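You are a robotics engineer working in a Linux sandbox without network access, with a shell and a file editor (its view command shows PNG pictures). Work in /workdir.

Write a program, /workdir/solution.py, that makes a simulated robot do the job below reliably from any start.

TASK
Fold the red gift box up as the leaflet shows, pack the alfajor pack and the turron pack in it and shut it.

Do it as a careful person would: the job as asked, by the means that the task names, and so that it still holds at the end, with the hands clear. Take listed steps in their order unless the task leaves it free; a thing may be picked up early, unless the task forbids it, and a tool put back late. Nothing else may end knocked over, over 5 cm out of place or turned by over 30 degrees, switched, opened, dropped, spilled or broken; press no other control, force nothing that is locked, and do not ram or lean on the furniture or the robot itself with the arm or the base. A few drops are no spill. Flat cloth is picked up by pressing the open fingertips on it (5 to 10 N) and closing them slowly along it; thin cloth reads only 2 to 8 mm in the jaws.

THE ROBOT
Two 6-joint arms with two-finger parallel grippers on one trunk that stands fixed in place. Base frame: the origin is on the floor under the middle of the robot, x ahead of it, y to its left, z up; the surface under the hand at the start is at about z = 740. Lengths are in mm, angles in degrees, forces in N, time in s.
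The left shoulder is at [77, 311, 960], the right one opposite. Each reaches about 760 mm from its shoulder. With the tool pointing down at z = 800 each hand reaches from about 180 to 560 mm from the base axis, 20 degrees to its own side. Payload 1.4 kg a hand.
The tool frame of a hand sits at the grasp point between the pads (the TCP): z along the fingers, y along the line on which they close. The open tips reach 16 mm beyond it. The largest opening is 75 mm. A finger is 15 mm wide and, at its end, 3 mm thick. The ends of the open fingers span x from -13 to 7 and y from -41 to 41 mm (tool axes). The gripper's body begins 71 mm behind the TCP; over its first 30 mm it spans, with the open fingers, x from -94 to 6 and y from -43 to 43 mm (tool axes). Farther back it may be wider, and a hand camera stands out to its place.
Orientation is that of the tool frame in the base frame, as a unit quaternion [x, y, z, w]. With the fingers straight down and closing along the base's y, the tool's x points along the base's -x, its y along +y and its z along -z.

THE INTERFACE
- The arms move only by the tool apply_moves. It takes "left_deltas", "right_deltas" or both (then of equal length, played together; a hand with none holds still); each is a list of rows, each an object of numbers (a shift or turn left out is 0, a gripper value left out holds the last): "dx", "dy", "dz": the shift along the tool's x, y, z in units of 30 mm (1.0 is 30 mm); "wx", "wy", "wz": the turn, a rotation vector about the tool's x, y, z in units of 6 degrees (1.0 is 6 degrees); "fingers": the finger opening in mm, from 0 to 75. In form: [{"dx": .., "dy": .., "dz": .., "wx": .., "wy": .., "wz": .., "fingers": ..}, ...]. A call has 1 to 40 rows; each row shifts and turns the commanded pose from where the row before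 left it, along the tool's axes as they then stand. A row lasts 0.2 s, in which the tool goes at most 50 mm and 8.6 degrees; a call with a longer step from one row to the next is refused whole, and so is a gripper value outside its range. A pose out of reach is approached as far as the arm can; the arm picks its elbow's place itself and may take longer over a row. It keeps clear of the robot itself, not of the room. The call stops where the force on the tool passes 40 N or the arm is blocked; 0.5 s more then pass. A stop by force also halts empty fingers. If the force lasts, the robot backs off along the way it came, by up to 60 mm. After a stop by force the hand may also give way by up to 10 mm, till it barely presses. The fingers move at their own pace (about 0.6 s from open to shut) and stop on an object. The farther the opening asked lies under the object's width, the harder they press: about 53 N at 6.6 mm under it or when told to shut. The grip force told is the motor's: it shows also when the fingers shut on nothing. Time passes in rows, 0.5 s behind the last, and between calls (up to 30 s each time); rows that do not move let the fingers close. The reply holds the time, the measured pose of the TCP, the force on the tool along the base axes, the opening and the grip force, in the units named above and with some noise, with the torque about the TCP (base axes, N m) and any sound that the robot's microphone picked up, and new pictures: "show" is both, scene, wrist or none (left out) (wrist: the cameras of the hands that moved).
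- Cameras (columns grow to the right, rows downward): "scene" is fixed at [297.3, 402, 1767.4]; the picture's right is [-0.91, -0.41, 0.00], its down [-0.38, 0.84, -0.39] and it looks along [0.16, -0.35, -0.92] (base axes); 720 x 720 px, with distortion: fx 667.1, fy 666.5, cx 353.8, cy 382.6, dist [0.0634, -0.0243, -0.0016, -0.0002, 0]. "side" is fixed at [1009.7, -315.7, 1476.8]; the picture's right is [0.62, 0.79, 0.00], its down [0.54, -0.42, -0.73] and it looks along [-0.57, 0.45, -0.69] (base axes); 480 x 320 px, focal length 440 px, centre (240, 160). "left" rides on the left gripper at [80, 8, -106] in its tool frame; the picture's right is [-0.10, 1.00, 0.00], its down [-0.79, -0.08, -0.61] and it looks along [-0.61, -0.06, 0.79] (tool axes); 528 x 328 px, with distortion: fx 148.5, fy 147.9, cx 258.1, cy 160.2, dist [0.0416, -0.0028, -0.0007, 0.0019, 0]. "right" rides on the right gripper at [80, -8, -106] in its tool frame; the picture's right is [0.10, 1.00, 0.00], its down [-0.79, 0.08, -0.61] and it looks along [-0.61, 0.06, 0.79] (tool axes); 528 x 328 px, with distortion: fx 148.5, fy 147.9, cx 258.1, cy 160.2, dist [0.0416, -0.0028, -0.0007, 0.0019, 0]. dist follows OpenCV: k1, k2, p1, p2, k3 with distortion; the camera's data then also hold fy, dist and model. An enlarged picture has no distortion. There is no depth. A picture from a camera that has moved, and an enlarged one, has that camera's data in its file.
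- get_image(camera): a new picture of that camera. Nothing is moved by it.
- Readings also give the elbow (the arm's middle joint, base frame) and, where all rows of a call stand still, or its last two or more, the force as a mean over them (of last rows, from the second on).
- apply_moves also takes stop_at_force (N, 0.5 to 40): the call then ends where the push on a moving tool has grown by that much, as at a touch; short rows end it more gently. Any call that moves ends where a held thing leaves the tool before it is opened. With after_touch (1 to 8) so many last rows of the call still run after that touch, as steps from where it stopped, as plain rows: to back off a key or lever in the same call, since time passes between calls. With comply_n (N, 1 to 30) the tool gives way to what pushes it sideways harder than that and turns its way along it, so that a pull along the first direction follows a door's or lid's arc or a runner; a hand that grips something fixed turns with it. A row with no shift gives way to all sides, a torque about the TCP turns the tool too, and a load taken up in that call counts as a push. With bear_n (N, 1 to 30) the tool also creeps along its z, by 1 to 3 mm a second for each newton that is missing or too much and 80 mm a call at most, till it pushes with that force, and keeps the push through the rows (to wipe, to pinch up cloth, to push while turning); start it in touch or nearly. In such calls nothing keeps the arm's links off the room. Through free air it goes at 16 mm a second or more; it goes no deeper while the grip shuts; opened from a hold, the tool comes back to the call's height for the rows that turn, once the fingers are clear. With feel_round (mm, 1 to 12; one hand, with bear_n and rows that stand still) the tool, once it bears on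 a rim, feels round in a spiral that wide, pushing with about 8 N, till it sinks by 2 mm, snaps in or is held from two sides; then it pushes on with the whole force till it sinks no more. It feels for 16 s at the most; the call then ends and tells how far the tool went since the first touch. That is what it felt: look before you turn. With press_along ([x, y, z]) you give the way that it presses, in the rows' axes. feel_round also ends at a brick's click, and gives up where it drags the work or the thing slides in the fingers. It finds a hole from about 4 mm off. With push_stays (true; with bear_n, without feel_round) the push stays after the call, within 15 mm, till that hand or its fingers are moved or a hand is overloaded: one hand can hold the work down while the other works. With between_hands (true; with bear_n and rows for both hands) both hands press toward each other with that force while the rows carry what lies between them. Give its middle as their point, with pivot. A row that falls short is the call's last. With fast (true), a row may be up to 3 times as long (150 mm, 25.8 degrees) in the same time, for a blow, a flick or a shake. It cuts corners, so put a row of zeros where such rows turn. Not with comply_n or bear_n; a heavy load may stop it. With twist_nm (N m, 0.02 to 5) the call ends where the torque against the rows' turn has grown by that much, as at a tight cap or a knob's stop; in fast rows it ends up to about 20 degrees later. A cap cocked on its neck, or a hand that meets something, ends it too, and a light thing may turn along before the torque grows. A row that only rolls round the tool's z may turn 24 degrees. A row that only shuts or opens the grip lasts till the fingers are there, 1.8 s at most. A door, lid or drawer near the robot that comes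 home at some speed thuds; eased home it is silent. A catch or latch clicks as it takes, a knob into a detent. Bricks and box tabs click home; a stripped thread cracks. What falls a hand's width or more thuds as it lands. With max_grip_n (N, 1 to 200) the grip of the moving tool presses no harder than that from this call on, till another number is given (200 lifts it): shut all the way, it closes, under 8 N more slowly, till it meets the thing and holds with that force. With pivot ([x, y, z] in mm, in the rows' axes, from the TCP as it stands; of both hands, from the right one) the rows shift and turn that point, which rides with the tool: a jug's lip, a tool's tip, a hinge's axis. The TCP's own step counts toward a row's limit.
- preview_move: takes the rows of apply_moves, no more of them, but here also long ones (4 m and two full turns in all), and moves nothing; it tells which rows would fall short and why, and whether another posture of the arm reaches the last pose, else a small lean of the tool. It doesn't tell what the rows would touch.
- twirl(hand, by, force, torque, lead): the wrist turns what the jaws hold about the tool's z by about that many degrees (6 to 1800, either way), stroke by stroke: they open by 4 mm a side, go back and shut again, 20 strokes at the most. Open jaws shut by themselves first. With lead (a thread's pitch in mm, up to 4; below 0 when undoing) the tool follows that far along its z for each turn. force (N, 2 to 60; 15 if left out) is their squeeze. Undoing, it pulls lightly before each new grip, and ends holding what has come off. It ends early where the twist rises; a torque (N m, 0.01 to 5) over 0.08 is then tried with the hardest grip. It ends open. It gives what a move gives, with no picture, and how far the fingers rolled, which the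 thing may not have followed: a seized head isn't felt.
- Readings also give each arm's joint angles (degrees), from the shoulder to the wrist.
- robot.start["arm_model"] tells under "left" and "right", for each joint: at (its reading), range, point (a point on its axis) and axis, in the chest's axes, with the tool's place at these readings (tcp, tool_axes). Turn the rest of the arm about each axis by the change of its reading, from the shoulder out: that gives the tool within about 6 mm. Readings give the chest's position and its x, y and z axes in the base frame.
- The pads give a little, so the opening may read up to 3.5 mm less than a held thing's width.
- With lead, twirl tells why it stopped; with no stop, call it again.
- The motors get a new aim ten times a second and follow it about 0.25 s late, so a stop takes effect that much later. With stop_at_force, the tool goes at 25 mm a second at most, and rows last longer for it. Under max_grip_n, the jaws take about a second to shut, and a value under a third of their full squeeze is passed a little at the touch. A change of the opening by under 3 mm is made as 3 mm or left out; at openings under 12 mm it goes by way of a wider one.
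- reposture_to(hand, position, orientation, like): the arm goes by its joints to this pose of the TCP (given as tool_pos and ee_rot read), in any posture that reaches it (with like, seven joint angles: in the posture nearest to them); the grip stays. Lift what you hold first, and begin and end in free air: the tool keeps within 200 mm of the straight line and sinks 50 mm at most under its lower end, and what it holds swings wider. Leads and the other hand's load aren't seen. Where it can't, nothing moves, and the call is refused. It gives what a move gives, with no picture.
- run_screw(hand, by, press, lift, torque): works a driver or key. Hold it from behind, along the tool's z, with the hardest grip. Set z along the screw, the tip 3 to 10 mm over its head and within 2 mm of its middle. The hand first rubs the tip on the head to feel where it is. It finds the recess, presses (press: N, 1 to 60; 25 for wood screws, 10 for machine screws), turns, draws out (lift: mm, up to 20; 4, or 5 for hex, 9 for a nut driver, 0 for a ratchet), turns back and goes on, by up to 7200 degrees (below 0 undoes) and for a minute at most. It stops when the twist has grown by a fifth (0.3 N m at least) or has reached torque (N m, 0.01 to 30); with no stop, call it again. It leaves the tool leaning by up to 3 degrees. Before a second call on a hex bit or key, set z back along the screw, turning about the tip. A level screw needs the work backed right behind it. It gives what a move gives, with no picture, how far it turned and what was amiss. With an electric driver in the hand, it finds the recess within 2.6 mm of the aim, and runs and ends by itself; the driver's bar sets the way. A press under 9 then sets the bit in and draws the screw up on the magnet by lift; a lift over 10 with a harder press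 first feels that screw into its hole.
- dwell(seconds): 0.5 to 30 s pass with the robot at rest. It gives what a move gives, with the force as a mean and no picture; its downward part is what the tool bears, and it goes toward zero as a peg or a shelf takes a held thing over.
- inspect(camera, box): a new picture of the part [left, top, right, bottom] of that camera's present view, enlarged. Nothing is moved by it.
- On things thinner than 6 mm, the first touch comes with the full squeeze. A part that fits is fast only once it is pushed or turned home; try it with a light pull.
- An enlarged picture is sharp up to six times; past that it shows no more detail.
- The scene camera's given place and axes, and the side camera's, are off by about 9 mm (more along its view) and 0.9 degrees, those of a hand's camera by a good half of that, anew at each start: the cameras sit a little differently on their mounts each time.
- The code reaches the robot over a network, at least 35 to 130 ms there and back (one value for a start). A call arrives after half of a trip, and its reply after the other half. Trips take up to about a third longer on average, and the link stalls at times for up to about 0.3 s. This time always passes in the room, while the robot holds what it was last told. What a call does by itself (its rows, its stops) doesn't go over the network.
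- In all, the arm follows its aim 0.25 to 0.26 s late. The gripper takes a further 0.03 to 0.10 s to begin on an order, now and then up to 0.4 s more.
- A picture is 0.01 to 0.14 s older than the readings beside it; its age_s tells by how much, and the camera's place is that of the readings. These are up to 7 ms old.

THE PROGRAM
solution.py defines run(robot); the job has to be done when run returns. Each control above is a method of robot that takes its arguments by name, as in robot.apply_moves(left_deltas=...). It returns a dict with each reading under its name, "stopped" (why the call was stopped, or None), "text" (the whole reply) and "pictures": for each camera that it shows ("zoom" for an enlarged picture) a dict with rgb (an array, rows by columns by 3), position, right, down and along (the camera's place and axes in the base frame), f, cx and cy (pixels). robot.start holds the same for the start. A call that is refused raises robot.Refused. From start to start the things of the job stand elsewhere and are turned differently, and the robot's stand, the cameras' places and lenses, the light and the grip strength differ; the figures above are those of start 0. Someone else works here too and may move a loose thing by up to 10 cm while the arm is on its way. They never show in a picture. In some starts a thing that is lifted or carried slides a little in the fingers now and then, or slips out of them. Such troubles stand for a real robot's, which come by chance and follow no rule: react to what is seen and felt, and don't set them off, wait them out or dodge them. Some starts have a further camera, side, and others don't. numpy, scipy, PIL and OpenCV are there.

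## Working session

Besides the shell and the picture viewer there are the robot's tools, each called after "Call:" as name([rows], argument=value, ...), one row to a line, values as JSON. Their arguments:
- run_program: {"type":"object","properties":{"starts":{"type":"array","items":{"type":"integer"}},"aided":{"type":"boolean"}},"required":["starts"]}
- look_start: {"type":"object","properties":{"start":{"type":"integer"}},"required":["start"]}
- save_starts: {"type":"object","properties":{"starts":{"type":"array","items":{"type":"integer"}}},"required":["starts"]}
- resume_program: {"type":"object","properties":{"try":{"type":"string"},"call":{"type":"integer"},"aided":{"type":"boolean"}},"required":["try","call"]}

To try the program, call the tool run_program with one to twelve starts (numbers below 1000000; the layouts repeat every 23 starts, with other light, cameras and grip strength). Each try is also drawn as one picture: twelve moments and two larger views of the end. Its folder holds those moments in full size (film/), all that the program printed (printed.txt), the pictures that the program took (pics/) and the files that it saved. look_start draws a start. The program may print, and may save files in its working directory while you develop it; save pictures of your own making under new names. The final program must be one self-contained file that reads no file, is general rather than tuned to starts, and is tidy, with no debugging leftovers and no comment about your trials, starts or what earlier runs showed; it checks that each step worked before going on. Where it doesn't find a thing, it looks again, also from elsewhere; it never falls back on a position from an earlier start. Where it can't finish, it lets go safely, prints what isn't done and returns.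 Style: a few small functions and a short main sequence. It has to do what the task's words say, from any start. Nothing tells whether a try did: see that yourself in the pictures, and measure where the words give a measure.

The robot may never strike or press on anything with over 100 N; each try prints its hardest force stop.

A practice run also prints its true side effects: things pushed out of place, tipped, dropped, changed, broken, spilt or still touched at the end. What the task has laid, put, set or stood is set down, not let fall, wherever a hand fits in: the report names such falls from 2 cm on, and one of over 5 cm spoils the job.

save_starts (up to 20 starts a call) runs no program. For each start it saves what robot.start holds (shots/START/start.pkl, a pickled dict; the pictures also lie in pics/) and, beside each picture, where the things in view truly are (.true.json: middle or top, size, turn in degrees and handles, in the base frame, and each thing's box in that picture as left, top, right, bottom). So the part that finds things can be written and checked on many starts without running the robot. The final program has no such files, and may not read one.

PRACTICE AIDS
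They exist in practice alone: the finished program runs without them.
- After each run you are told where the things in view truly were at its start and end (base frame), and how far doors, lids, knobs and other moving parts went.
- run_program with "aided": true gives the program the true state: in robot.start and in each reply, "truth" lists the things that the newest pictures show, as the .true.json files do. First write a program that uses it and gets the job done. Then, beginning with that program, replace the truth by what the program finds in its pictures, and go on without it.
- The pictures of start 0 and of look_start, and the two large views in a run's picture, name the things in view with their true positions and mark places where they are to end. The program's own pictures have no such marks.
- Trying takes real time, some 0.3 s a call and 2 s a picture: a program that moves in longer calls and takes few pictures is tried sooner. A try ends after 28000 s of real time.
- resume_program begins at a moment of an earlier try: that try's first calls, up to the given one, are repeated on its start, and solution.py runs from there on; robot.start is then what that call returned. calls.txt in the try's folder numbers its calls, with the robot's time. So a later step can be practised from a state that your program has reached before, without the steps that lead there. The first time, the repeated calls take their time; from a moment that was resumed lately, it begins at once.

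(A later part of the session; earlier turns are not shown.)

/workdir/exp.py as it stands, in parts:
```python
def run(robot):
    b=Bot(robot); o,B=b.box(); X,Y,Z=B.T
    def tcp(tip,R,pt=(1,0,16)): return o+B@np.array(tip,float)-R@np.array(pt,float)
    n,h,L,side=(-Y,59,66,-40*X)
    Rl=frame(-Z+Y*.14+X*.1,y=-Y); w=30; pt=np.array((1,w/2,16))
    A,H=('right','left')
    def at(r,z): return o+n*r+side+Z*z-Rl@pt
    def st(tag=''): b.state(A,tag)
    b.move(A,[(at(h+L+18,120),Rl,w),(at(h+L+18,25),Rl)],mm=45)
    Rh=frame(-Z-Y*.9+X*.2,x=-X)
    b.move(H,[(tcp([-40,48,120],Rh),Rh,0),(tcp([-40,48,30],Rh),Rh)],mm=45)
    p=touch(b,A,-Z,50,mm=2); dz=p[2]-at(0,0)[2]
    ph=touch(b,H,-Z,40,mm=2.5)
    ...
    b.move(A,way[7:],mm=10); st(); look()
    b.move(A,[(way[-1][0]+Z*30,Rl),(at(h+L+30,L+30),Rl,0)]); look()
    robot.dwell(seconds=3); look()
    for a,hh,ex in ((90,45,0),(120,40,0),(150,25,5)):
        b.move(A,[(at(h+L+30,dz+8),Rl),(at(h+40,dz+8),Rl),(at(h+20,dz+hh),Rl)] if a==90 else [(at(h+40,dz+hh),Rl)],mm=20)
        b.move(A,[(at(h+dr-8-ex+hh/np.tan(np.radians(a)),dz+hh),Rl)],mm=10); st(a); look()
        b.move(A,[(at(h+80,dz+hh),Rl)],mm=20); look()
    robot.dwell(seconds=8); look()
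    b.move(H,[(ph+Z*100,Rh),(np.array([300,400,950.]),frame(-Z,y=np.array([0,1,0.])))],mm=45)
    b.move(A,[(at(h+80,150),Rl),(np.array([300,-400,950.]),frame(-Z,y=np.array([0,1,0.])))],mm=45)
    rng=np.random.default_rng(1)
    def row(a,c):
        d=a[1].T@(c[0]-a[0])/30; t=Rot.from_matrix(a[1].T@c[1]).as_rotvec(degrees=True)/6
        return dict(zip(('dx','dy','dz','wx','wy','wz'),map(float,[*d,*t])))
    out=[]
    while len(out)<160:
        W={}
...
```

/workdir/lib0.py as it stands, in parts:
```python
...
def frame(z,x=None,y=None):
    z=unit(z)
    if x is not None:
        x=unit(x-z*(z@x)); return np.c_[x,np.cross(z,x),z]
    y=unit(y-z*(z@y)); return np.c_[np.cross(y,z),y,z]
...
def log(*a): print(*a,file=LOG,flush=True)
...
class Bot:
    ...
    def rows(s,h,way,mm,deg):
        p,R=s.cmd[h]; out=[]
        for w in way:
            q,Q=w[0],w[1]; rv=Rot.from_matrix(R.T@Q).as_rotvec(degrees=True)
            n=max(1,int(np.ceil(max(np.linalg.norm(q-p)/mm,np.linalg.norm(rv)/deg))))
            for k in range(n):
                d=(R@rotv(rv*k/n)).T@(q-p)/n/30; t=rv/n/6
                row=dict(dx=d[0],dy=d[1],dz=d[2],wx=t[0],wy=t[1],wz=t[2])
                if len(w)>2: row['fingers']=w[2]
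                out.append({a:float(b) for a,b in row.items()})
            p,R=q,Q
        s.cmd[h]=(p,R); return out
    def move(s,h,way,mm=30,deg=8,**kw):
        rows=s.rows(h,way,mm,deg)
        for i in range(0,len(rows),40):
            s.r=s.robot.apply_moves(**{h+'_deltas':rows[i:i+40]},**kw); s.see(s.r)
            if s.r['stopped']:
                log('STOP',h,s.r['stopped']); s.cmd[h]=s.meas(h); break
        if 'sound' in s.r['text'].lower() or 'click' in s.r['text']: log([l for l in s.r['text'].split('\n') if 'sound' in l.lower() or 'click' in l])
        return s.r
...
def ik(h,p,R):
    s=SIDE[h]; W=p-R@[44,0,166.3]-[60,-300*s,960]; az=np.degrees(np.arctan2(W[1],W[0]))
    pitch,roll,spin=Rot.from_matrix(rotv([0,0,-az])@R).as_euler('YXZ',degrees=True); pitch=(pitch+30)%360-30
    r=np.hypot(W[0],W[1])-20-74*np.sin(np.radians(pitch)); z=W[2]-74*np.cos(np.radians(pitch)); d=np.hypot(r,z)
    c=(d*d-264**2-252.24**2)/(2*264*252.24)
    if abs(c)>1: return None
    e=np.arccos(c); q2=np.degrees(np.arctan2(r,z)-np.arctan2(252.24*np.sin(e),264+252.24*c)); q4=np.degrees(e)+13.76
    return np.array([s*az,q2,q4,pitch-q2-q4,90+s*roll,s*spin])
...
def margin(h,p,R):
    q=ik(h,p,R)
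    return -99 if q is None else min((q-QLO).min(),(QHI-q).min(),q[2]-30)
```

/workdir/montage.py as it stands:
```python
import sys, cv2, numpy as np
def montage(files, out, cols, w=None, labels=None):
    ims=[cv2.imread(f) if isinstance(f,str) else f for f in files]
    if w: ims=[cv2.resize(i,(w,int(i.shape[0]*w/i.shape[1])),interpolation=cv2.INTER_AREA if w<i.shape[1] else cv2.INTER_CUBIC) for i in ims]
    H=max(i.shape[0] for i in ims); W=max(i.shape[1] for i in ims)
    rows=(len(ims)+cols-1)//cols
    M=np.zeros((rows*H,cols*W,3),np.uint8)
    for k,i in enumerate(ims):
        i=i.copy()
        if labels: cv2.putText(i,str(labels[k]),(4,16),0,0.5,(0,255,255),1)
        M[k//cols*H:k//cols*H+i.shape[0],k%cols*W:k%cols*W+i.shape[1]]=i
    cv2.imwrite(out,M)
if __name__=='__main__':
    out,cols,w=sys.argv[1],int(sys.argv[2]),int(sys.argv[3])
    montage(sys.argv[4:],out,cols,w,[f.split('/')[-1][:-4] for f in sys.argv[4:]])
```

View /workdir/v/b.png

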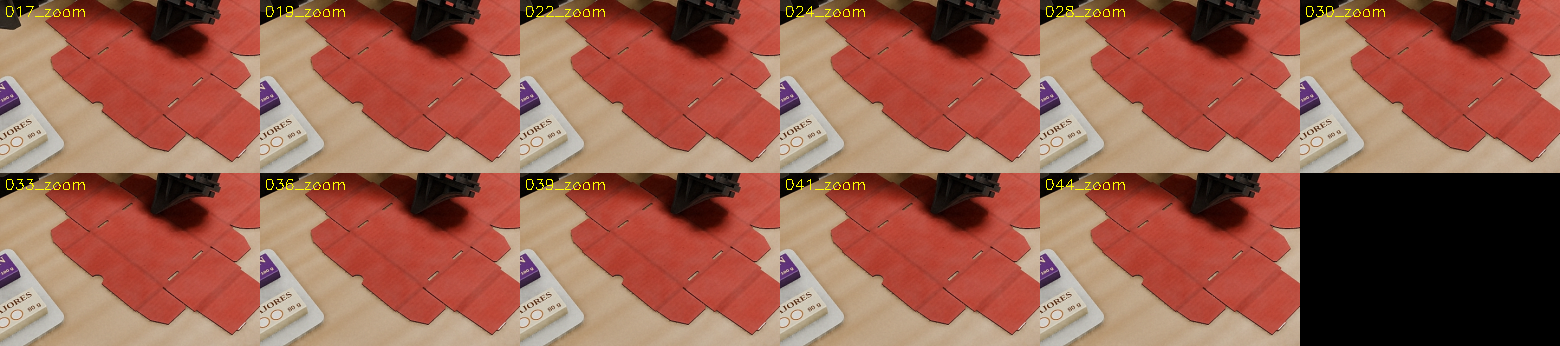

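```bash
cd /workdir; python3 - <<'E'
s=open('exp.py').read()
s=s.replace("Rl=frame(-Z+Y*.14+X*.1,y=-Y); w=30; pt=np.array((1,w/2,16))","Rl=frame(-Z+Y*.14+X*.1,y=Y); w=30; pt=np.array((1,-w/2,16))")
s=s[:s.index("    b.move(H,[(ph+Z*100")]
open('exp.py','w').write(s)
s=open('lib0.py').read()
s=s.replace("        rows=s.rows(h,way,mm,deg)\n","        for w in way:\n            if margin(h,w[0],w[1])<0: log('UNREACHABLE',h,w[0],ik(h,w[0],w[1]))\n        rows=s.rows(h,way,mm,deg)\n")
s=s.replace("        if 'sound' in","        if 'short' in s.r['text']: log([l for l in s.r['text'].split('\\n') if 'short' in l])\n        if 'sound' in")
open('lib0.py','w').write(s)
E
cat lib0.py exp.py > solution.py; grep -o '"[a-z ]*short[^"]*": "[^"]*"' runs/013_start0/rec.jsonl | head -3
```

```text
(no output)
```

Call:
run_program(starts=[0], aided=true)

```text
start 0: the program ran to its end; ended at 53 s after 35 calls; force stops 0; side effects: sweet box is still touched; picture: runs/014_start0/film.png
truly, at the start (base frame, mm): red gift box middle [480.0, 84.0, 741.0], turned 8.0 degrees; alfajor pack middle [490.0, -194.0, 758.0], turned 90.0 degrees; red gift box inside top [479.0, 88.0, 743.0], turned 8.0 degrees; turron pack middle [400.0, -194.0, 758.0], turned 90.0 degrees; sweets board middle [445.0, -194.0, 744.0], turned 90.0 degrees; red gift box tuck flap middle [443.0, 349.0, 741.0], turned to -0.0 degrees (shut 90.0, open 0.0); red gift box left front ear middle [377.0, -21.0, 741.0], turned to -0.0 degrees (shut 90.0, open 0.0); red gift box front wall middle [493.0, -6.0, 741.0], turned to 0.0 degrees (shut 90.0, open 0.0); red gift box left lid wing middle [350.0, 250.0, 741.0], turned to 0.0 degrees (shut 90.0, open 0.0); red gift box lid middle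 [455.0, 264.0, 741.0], turned to -0.0 degrees (shut 90.0, open 0.0); red gift box left inner wall middle [285.0, 57.0, 741.0], turned to 0.0 degrees (shut 90.0, open 0.0); red gift box left wall top middle [320.0, 62.0, 741.0], turned to 0.0 degrees (shut 90.0, open 0.0); red gift box left outer wall middle [355.0, 67.0, 741.0], turned to -0.0 degrees (shut 90.0, open 0.0); red gift box right lid wing middle [560.0, 279.0, 741.0], turned to 0.0 degrees (shut 90.0, open 0.0); red gift box right front ear middle [608.0, 11.0, 741.0], turned to -0.0 degrees (shut 90.0, open 0.0); red gift box left back ear middle [353.0, 158.0, 741.0], turned to 0.0 degrees (shut 90.0, open 0.0)
truly, at the end (base frame, mm): red gift box middle [482.0, 79.0, 741.0], turned 8.0 degrees; alfajor pack middle [490.0, -194.0, 758.0], turned 90.0 degrees; red gift box inside top [482.0, 83.0, 743.0], turned 8.0 degrees; turron pack middle [400.0, -194.0, 758.0], turned 90.0 degrees; red gift box back wall middle [469.0, 170.0, 741.0], turned to 0.0 degrees (shut 90.0, open 0.0); red gift box front wall middle [495.0, -11.0, 742.0], turned to -0.0 degrees (shut 90.0, open 0.0); red gift box left back ear middle [354.0, 152.0, 742.0], turned to 0.0 degrees (shut 90.0, open 0.0); red gift box left front ear middle [380.0, -27.0, 742.0], turned to 0.0 degrees (shut 90.0, open 0.0); red gift box left outer wall middle [358.0, 61.0, 742.0], turned to 0.0 degrees (shut 90.0, open 0.0); red gift box lid middle [457.0, 259.0, 742.0], turned to -0.0 degrees (shut 90.0, open 0.0); sweets board middle [445.0, -194.0, 744.0], turned 90.0 degrees; red gift box left wall top middle [322.0, 56.0, 742.0], turned to -0.0 degrees (shut 90.0, open 0.0); red gift box left lid wing middle [351.0, 244.0, 741.0],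 turned to 0.0 degrees (shut 90.0, open 0.0); red gift box right back ear middle [585.0, 185.0, 742.0], turned to 0.1 degrees (shut 90.0, open 0.0); red gift box left inner wall middle [287.0, 51.0, 742.0], turned to -0.0 degrees (shut 90.0, open 0.0); red gift box right front ear middle [610.0, 6.0, 742.0], turned to -0.0 degrees (shut 90.0, open 0.0)
truly, parts that move: red gift box tuck flap turns from 90 (shut) to 0 (open) degrees: -0 at the start, -0 to -0 on the way, -0 at the end; red gift box left front ear turns from 90 (shut) to 0 (open) degrees: -0 at the start, -0 to -0 on the way, 0 at the end; red gift box front wall turns from 90 (shut) to 0 (open) degrees: 0 at the start, 0 to 0 on the way, -0 at the end; red gift box left lid wing turns from 90 (shut) to 0 (open) degrees: 0 at the start, 0 to 0 on the way, 0 at the end; red gift box lid turns from 90 (shut) to 0 (open) degrees: -0 at the start, -0 to -0 on the way, -0 at the end; red gift box left inner wall turns from 90 (shut) to 0 (open) degrees: 0 at the start, 0 to 0 on the way, -0 at the end; red gift box left wall top turns from 90 (shut) to 0 (open) degrees: 0 at the start, 0 to 0 on the way, -0 at the end; red gift box left outer wall turns from 90 (shut) to 0 (open) degrees: -0 at the start, -0 to -0 on the way, 0 at the end
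```

```bash
cd /workdir; ds=$(ls -d runs/* | tail -1); for d in $ds; do echo $d; cat $d/log.txt | grep -v 'as was asked' | sed 's/ q \[.*//' | cut -c1-300; done; python3 montage.py v/b.png 6 260 $(for d in $ds; do ls $d/pics/*zoom.png; done)
```

```text
runs/014_start0
touch right 8.4 p [457.7 -51.4 759.9] err [0. 0. 0.] [0. 0. 0.] F [0.8, 0.4, 1.7] w 29.5
touch left 11.4 p [430.2 137.5 759.4] err [0. 0. 0.] [0. 0. 0.] F [-1.0, 0.5, 0.8] w 0.0
 left 12.2 p [431.2 134.6 756.7] err [ 1.  -2.9  9.1] [-1.7 -0.4 -0.5] F [-1.3, 2.5, 9.2] w 0.0
 right 14.8 p [455.7 -34.2 760.1] err [ 0.8 -2.6  0.9] [-0.5 -0.1  0.2] F [-1.9, -0.6, 0.8] w 29.5
 right 15.7 p [454.5 -30.1 760. ] err [ 0.4 -4.4  0.8] [-1.   0.   0.2] F [-0.4, -2.1, 0.6] w 29.5
 right 16.7 p [454.3 -29.1 759.7] err [ 1.1 -9.4  0.5] [-2.1 -0.3  0.2] F [-0.8, -3.9, 1.9] w 29.8
 right 17.7 p [453.7 -27.9 759.4] err [  1.3 -14.1   0.2] [-3.3 -0.3  0.4] F [0.2, -5.7, 2.7] w 29.8
dz 2.312843333625551 dr -5.200281859134071
 right 19.7 p [453.8 -11.5 785.8] err [ 1.7 -1.  -1.4] [-0.4 -0.2  0.2] F [0.1, 0.0, -0.4] w 29.5
   truth {'red gift box': ([482.0, 80.0, 741.0], 8.0, 0)}
 right 21.5 p [450.3   9.6 808.6] err [ 1.1 -0.2  0.9] [-0.2 -0.2  0.2] F [-2.2, -0.2, 0.7] w 29.5
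   truth {'red gift box': ([482.0, 80.0, 741.0], 8.0, 0)}
   truth {'red gift box': ([482.0, 80.0, 741.0], 8.0, 0)}
   truth {'red gift box': ([482.0, 80.0, 741.0], 8.0, 0)}
90 right 30.9 p [444.   46.1 806.2] err [-0.2  0.6  1. ] [ 0.5 -0.1  0.1] F [-2.5, -1.9, 0.0] w 0.0
   truth {'red gift box': ([482.0, 80.0, 741.0], 8.0, 0)}
   truth {'red gift box': ([482.0, 80.0, 741.0], 8.0, 0)}
UNREACHABLE right [441.   68.4 800.2] [40.4 76.4 22.9 71.6 86.3 32.2]
120 right 35.9 p [440.8  68.3 802.2] err [-0.2 -0.1  2. ] [ 0.5 -0.1  0.1] F [-1.0, -1.8, 0.3] w 0.0
   truth {'red gift box': ([482.0, 79.0, 741.0], 8.0, 0)}
   truth {'red gift box': ([482.0, 79.0, 741.0], 8.0, 0)}
UNREACHABLE right [437.5  93.3 785.2] None
["right hand out of reach, approached as far as the arm can: row 10 (row 10: the arm can't take that pose from this posture; short by 6.0 mm and 0.0 degrees)"]
150 right 41.6 p [439.7  77.4 786.6] err [  2.2 -15.9   1.4] [ 0.5 -0.1  0.1] F [-0.8, -0.8, -0.3] w 0.0
   truth {'red gift box': ([482.0, 79.0, 741.0], 8.0, 0)}
   truth {'red gift box': ([482.0, 79.0, 741.0], 8.0, 0)}
   truth {'red gift box': ([482.0, 79.0, 741.0], 8.0, 0)}
```

View /workdir/v/b.png

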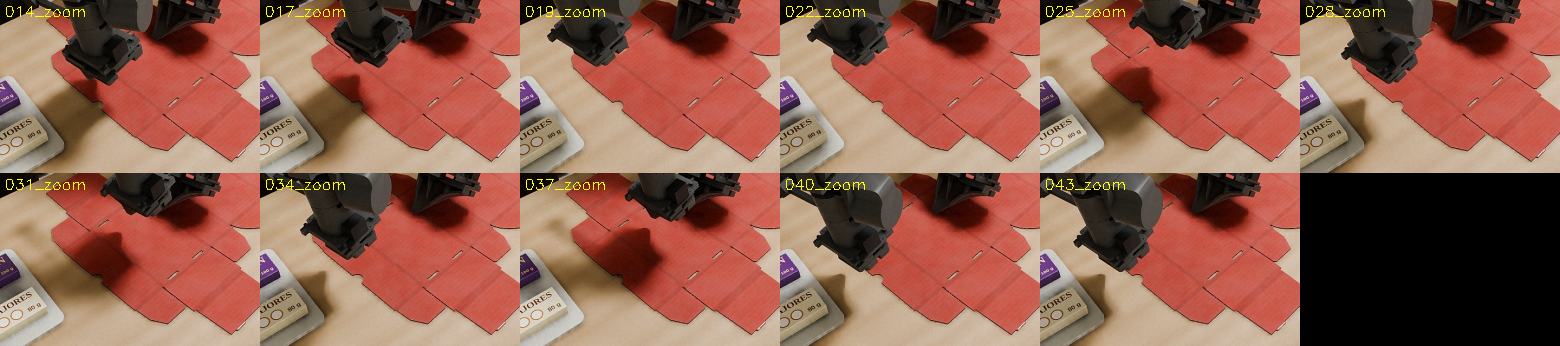

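```bash
cd /workdir && ls && cat lib0.py && cat exp.py
```

```text
exp.py
kin.py
lib0.py
montage.py
pics
runs
shots
solution.py
start0
t.py
util.py
v
import numpy as np, json, pickle
from scipy.spatial.transform import Rotation as Rot
np.set_printoptions(precision=1,suppress=True,linewidth=200)
def unit(v):
    v=np.asarray(v,float); return v/np.linalg.norm(v)
def frame(z,x=None,y=None):
    z=unit(z)
    if x is not None:
        x=unit(x-z*(z@x)); return np.c_[x,np.cross(z,x),z]
    y=unit(y-z*(z@y)); return np.c_[np.cross(y,z),y,z]
def rotv(v): return Rot.from_rotvec(v,degrees=True).as_matrix()
def proj(c,P):
    d=np.asarray(P,float)-c['position']; z=d@c['along']
    return np.stack([c['cx']+c['f']*(d@c['right'])/z,c['cy']+c['f']*(d@c['down'])/z],-1)
LOG=open('log.txt','w')
def log(*a): print(*a,file=LOG,flush=True)
REC=open('rec.jsonl','w')
class Rec:
    def __init__(s,robot): s._r=robot; s.start=robot.start; s.Refused=robot.Refused
    def __getattr__(s,n):
        def f(**kw):
            r=getattr(s._r,n)(**kw)
            REC.write(json.dumps([n,kw,{k:v for k,v in r.items() if k!='pictures'}],default=lambda o:np.asarray(o).tolist())+'\n'); REC.flush()
            return r
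        return f
class Bot:
    def __init__(s,robot):
        s.robot=Rec(robot); s.r=robot.start; s.cmd={h:s.meas(h) for h in ('left','right')}; s.T={}; s.see(s.r); s.cams=dict(robot.start['pictures'])
    def see(s,r):
        for t in r.get('truth') or []: s.T[t['name'].replace('red gift box ','')]=t
    def meas(s,h): return np.array(s.r[h+'_tool_pos'],float),Rot.from_quat(s.r[h+'_ee_rot']).as_matrix()
    def rows(s,h,way,mm,deg):
        p,R=s.cmd[h]; out=[]
        for w in way:
            q,Q=w[0],w[1]; rv=Rot.from_matrix(R.T@Q).as_rotvec(degrees=True)
            n=max(1,int(np.ceil(max(np.linalg.norm(q-p)/mm,np.linalg.norm(rv)/deg))))
            for k in range(n):
                d=(R@rotv(rv*k/n)).T@(q-p)/n/30; t=rv/n/6
                row=dict(dx=d[0],dy=d[1],dz=d[2],wx=t[0],wy=t[1],wz=t[2])
                if len(w)>2: row['fingers']=w[2]
                out.append({a:float(b) for a,b in row.items()})
            p,R=q,Q
        s.cmd[h]=(p,R); return out
    def move(s,h,way,mm=30,deg=8,**kw):
        for w in way:
            if margin(h,w[0],w[1])<0: log('UNREACHABLE',h,w[0],ik(h,w[0],w[1]))
        rows=s.rows(h,way,mm,deg)
        for i in range(0,len(rows),40):
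            s.r=s.robot.apply_moves(**{h+'_deltas':rows[i:i+40]},**kw); s.see(s.r)
            if s.r['stopped']:
                log('STOP',h,s.r['stopped']); s.cmd[h]=s.meas(h); break
        if 'short' in s.r['text']: log([l for l in s.r['text'].split('\n') if 'short' in l])
        if 'sound' in s.r['text'].lower() or 'click' in s.r['text']: log([l for l in s.r['text'].split('\n') if 'sound' in l.lower() or 'click' in l])
        return s.r
    def jump(s,h,p,R,**kw):
        s.r=s.robot.reposture_to(hand=h,position=[float(v) for v in p],orientation=[float(v) for v in Rot.from_matrix(R).as_quat()],**kw); s.cmd[h]=(np.array(p,float),R)
    def state(s,h,tag=''):
        p,R=s.meas(h); c,C=s.cmd[h]
        log(tag,h,s.r['clock'],'p',p,'err',p-c,Rot.from_matrix(R@C.T).as_rotvec(degrees=True),'F',s.r[h+'_contact_force'],'w',s.r[h+'_gripper_width'],'q',s.r[h+'_joint angles'])
    def zoom(s,cam,p,mm):
        c=s.cams[cam]; u,v=proj(c,p); h=c['f']*mm/((p-c['position'])@c['along']); H,W=c['rgb'].shape[:2]
        r=s.robot.inspect(camera=cam,box=[int(max(0,u-h)),int(max(0,v-h)),int(min(W,u+h)),int(min(H,v+h))]); s.see(r)
        log('   truth',{t['name'].replace('red gift box ',''):t['now'] if 'now' in t else (t['centre'],t['yaw'],t['tilt']) for t in r.get('truth') or [] if abs(t.get('now',0))>0.5 or t['name']=='red gift box'})
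        return r
    def box(s):
        b=s.T['red gift box']; return np.array([*b['centre'][:2],740.]),rotv([0,0,b['yaw']])
import time
def touch(b,h,d,dist,f=4,mm=1.5):
    p,R=b.cmd[h]; d=np.array(d,float)
    r=b.move(h,[(p+d*dist,R)],mm=mm,stop_at_force=f)
    b.state(h,'touch'); F=-np.array(r[h+'_contact_force'])@d
    return b.meas(h)[0]-d*0.2*max(F,0)
SIDE={'left':-1,'right':1}
QLO=np.array([-148,-88,2,-88,2,-118.]); QHI=np.array([173,118,175,88,178,118.])
def ik(h,p,R):
    s=SIDE[h]; W=p-R@[44,0,166.3]-[60,-300*s,960]; az=np.degrees(np.arctan2(W[1],W[0]))
    pitch,roll,spin=Rot.from_matrix(rotv([0,0,-az])@R).as_euler('YXZ',degrees=True); pitch=(pitch+30)%360-30
    r=np.hypot(W[0],W[1])-20-74*np.sin(np.radians(pitch)); z=W[2]-74*np.cos(np.radians(pitch)); d=np.hypot(r,z)
    c=(d*d-264**2-252.24**2)/(2*264*252.24)
    if abs(c)>1: return None
    e=np.arccos(c); q2=np.degrees(np.arctan2(r,z)-np.arctan2(252.24*np.sin(e),264+252.24*c)); q4=np.degrees(e)+13.76
    return np.array([s*az,q2,q4,pitch-q2-q4,90+s*roll,s*spin])
def links(h,q):
    s=SIDE[h]; R=rotv([0,0,s*q[0]]); P=[np.array([60,-300*s,960.])]; Rs=[R]
    p=P[0]+R@[20,0,0]
    for v,d in (([0,q[1],0],[0,0,264]),([0,q[2],0],[-60,0,245]),([0,q[3],0],[0,0,74]),([s*(q[4]-90),0,0],[0,0,0]),([0,0,s*q[5]],[44,0,166.3])):
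        R=R@rotv(v); P.append(p); Rs.append(R); p=p+R@d
    return p,R,np.array(P),Rs
def margin(h,p,R):
    q=ik(h,p,R)
    return -99 if q is None else min((q-QLO).min(),(QHI-q).min(),q[2]-30)
def run(robot):
    b=Bot(robot); o,B=b.box(); X,Y,Z=B.T
    def tcp(tip,R,pt=(1,0,16)): return o+B@np.array(tip,float)-R@np.array(pt,float)
    n,h,L,side=(-Y,59,66,-40*X)
    Rl=frame(-Z+Y*.14+X*.1,y=Y); w=30; pt=np.array((1,-w/2,16))
    A,H=('right','left')
    def at(r,z): return o+n*r+side+Z*z-Rl@pt
    def st(tag=''): b.state(A,tag)
    b.move(A,[(at(h+L+18,120),Rl,w),(at(h+L+18,25),Rl)],mm=45)
    Rh=frame(-Z-Y*.9+X*.2,x=-X)
    b.move(H,[(tcp([-40,48,120],Rh),Rh,0),(tcp([-40,48,30],Rh),Rh)],mm=45)
    p=touch(b,A,-Z,50,mm=2); dz=p[2]-at(0,0)[2]
    ph=touch(b,H,-Z,40,mm=2.5)
    b.move(H,[(ph-Z*12,Rh)]); b.state(H)
    b.move(A,[(p-Z*1,Rl)])
    for x in (20,26,32,38,44):
        b.move(A,[(p-Z*1-n*x,Rl)],mm=4); st()
        if np.array(b.r[A+'_contact_force'])@n>4: break
    p=b.meas(A)[0]; dr=(p-at(h+L,0))@n; log('dz',dz,'dr',dr)
    def look(): b.zoom('side',o+n*h,150)
    way=[(at(h+dr+Lc*np.cos(a),dz-1+Lc*np.sin(a)),Rl) for a in np.radians(np.arange(0,61,5)) for Lc in [L-10]]
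    b.move(A,way[:7],mm=10); st(); look()
    b.move(A,way[7:],mm=10); st(); look()
    b.move(A,[(way[-1][0]+Z*30,Rl),(at(h+L+30,L+30),Rl,0)]); look()
    robot.dwell(seconds=3); look()
    for a,hh,ex in ((90,45,0),(120,40,0),(150,25,5)):
        b.move(A,[(at(h+L+30,dz+8),Rl),(at(h+40,dz+8),Rl),(at(h+20,dz+hh),Rl)] if a==90 else [(at(h+40,dz+hh),Rl)],mm=20)
        b.move(A,[(at(h+dr-8-ex+hh/np.tan(np.radians(a)),dz+hh),Rl)],mm=10); st(a); look()
        b.move(A,[(at(h+80,dz+hh),Rl)],mm=20); look()
    robot.dwell(seconds=8); look()
```

View /workdir/start0/pics/000_scene.png

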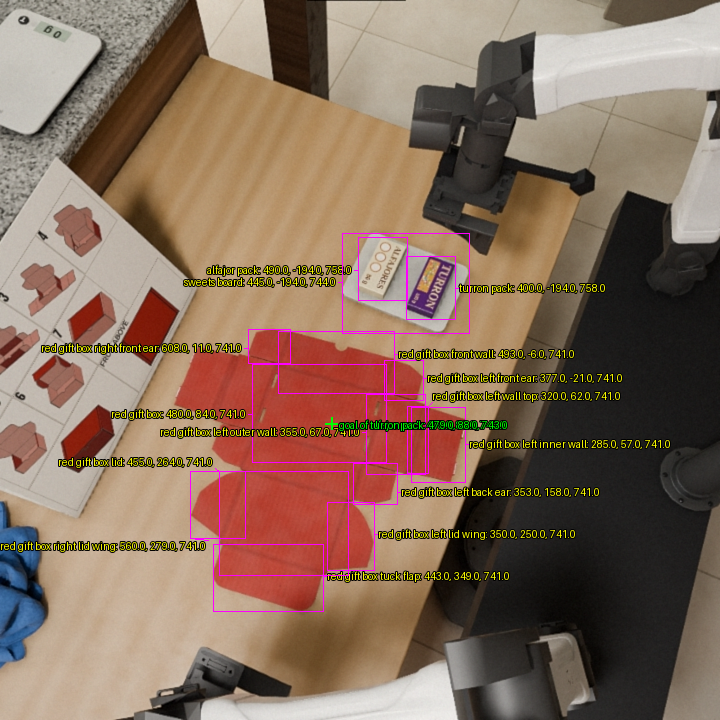

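```bash
cd /workdir && ls runs v runs/014_start0 runs/014_start0/film runs/014_start0/pics && cat runs/014_start0/log.txt | cut -c1-260
```

```text
runs:
003_start6
004_start0
005_start0
006_start18
007_start18
009_start18
009_start41
009_start64
010_start18
010_start41
010_start64
011_start18
011_start41
012_start18
012_start41
013_start0
014_start0

runs/014_start0:
calls.txt
film
film.png
log.txt
pics
printed.txt
rec.jsonl
solution.py

runs/014_start0/film:
00_0s.png
01_8s.png
02_15s.png
03_15s.png
04_22s.png
05_27s.png
06_33s.png
07_38s.png
08_44s.png
09_44s.png
10_52s.png
11_53s.png

runs/014_start0/pics:
000_left.json
000_left.png
000_right.json
000_right.png
000_scene.json
000_scene.png
000_side.json
000_side.png
014_zoom.json
014_zoom.png
017_zoom.json
017_zoom.png
019_zoom.json
019_zoom.png
022_zoom.json
022_zoom.png
025_zoom.json
025_zoom.png
028_zoom.json
028_zoom.png
031_zoom.json
031_zoom.png
034_zoom.json
034_zoom.png
037_zoom.json
037_zoom.png
040_zoom.json
040_zoom.png
043_zoom.json
043_zoom.png

v:
a.png
b.png
STOP right stopped in row 14 (right hand): the force on the tool changed by as much as was asked; the commanded pose now lies on the row's line, as far along as the tool got
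touch right 8.4 p [457.7 -51.4 759.9] err [0. 0. 0.] [0. 0. 0.] F [0.8, 0.4, 1.7] w 29.5 q [28.2, 57.9, 0.0, 68.8, 45.3, 84.6, 20.2]
STOP left stopped in row 12 (left hand): the force on the tool changed by as much as was asked; the commanded pose now lies on the row's line, as far along as the tool got
touch left 11.4 p [430.2 137.5 759.4] err [0. 0. 0.] [0. 0. 0.] F [-1.0, 0.5, 0.8] w 0.0 q [6.9, 42.1, 0.0, 115.1, -0.4, 52.4, 26.3]
 left 12.2 p [431.2 134.6 756.7] err [ 1.  -2.9  9.1] [-1.7 -0.4 -0.5] F [-1.3, 2.5, 9.2] w 0.0 q [7.0, 43.0, 0.0, 115.2, -2.2, 51.3, 26.4]
 right 14.8 p [455.7 -34.2 760.1] err [ 0.8 -2.6  0.9] [-0.5 -0.1  0.2] F [-1.9, -0.6, 0.8] w 29.5 q [30.3, 59.7, 0.0, 65.4, 46.9, 85.3, 22.0]
 right 15.7 p [454.5 -30.1 760. ] err [ 0.4 -4.4  0.8] [-1.   0.   0.2] F [-0.4, -2.1, 0.6] w 29.5 q [30.8, 60.1, 0.0, 64.4, 47.5, 85.7, 22.5]
 right 16.7 p [454.3 -29.1 759.7] err [ 1.1 -9.4  0.5] [-2.1 -0.3  0.2] F [-0.8, -3.9, 1.9] w 29.8 q [31.4, 60.7, 0.0, 63.3, 48.5, 86.9, 22.8]
 right 17.7 p [453.7 -27.9 759.4] err [  1.3 -14.1   0.2] [-3.3 -0.3  0.4] F [0.2, -5.7, 2.7] w 29.8 q [31.9, 61.4, 0.0, 61.9, 49.8, 87.9, 23.1]
dz 2.312843333625551 dr -5.200281859134071
 right 19.7 p [453.8 -11.5 785.8] err [ 1.7 -1.  -1.4] [-0.4 -0.2  0.2] F [0.1, 0.0, -0.4] w 29.5 q [32.6, 59.8, 0.0, 59.0, 52.8, 85.6, 24.4]
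   truth {'red gift box': ([482.0, 80.0, 741.0], 8.0, 0)}
 right 21.5 p [450.3   9.6 808.6] err [ 1.1 -0.2  0.9] [-0.2 -0.2  0.2] F [-2.2, -0.2, 0.7] w 29.5 q [34.7, 60.9, 0.0, 51.6, 58.8, 85.6, 26.4]
   truth {'red gift box': ([482.0, 80.0, 741.0], 8.0, 0)}
   truth {'red gift box': ([482.0, 80.0, 741.0], 8.0, 0)}
   truth {'red gift box': ([482.0, 80.0, 741.0], 8.0, 0)}
90 right 30.9 p [444.   46.1 806.2] err [-0.2  0.6  1. ] [ 0.5 -0.1  0.1] F [-2.5, -1.9, 0.0] w 0.0 q [38.2, 67.1, 0.0, 40.1, 63.5, 85.7, 30.0]
   truth {'red gift box': ([482.0, 80.0, 741.0], 8.0, 0)}
   truth {'red gift box': ([482.0, 80.0, 741.0], 8.0, 0)}
UNREACHABLE right [441.   68.4 800.2] [40.4 76.4 22.9 71.6 86.3 32.2]
120 right 35.9 p [440.8  68.3 802.2] err [-0.2 -0.1  2. ] [ 0.5 -0.1  0.1] F [-1.0, -1.8, 0.3] w 0.0 q [40.3, 74.5, 0.0, 26.3, 69.7, 86.0, 32.0]
   truth {'red gift box': ([482.0, 79.0, 741.0], 8.0, 0)}
   truth {'red gift box': ([482.0, 79.0, 741.0], 8.0, 0)}
UNREACHABLE right [437.5  93.3 785.2] None
["right hand out of reach, approached as far as the arm can: row 10 (row 10: the arm can't take that pose from this posture; short by 6.0 mm and 0.0 degrees)"]
150 right 41.6 p [439.7  77.4 786.6] err [  2.2 -15.9   1.4] [ 0.5 -0.1  0.1] F [-0.8, -0.8, -0.3] w 0.0 q [41.1, 79.5, 0.0, 19.9, 71.1, 86.1, 32.9]
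   truth {'red gift box': ([482.0, 79.0, 741.0], 8.0, 0)}
   truth {'red gift box': ([482.0, 79.0, 741.0], 8.0, 0)}
   truth {'red gift box': ([482.0, 79.0, 741.0], 8.0, 0)}
```

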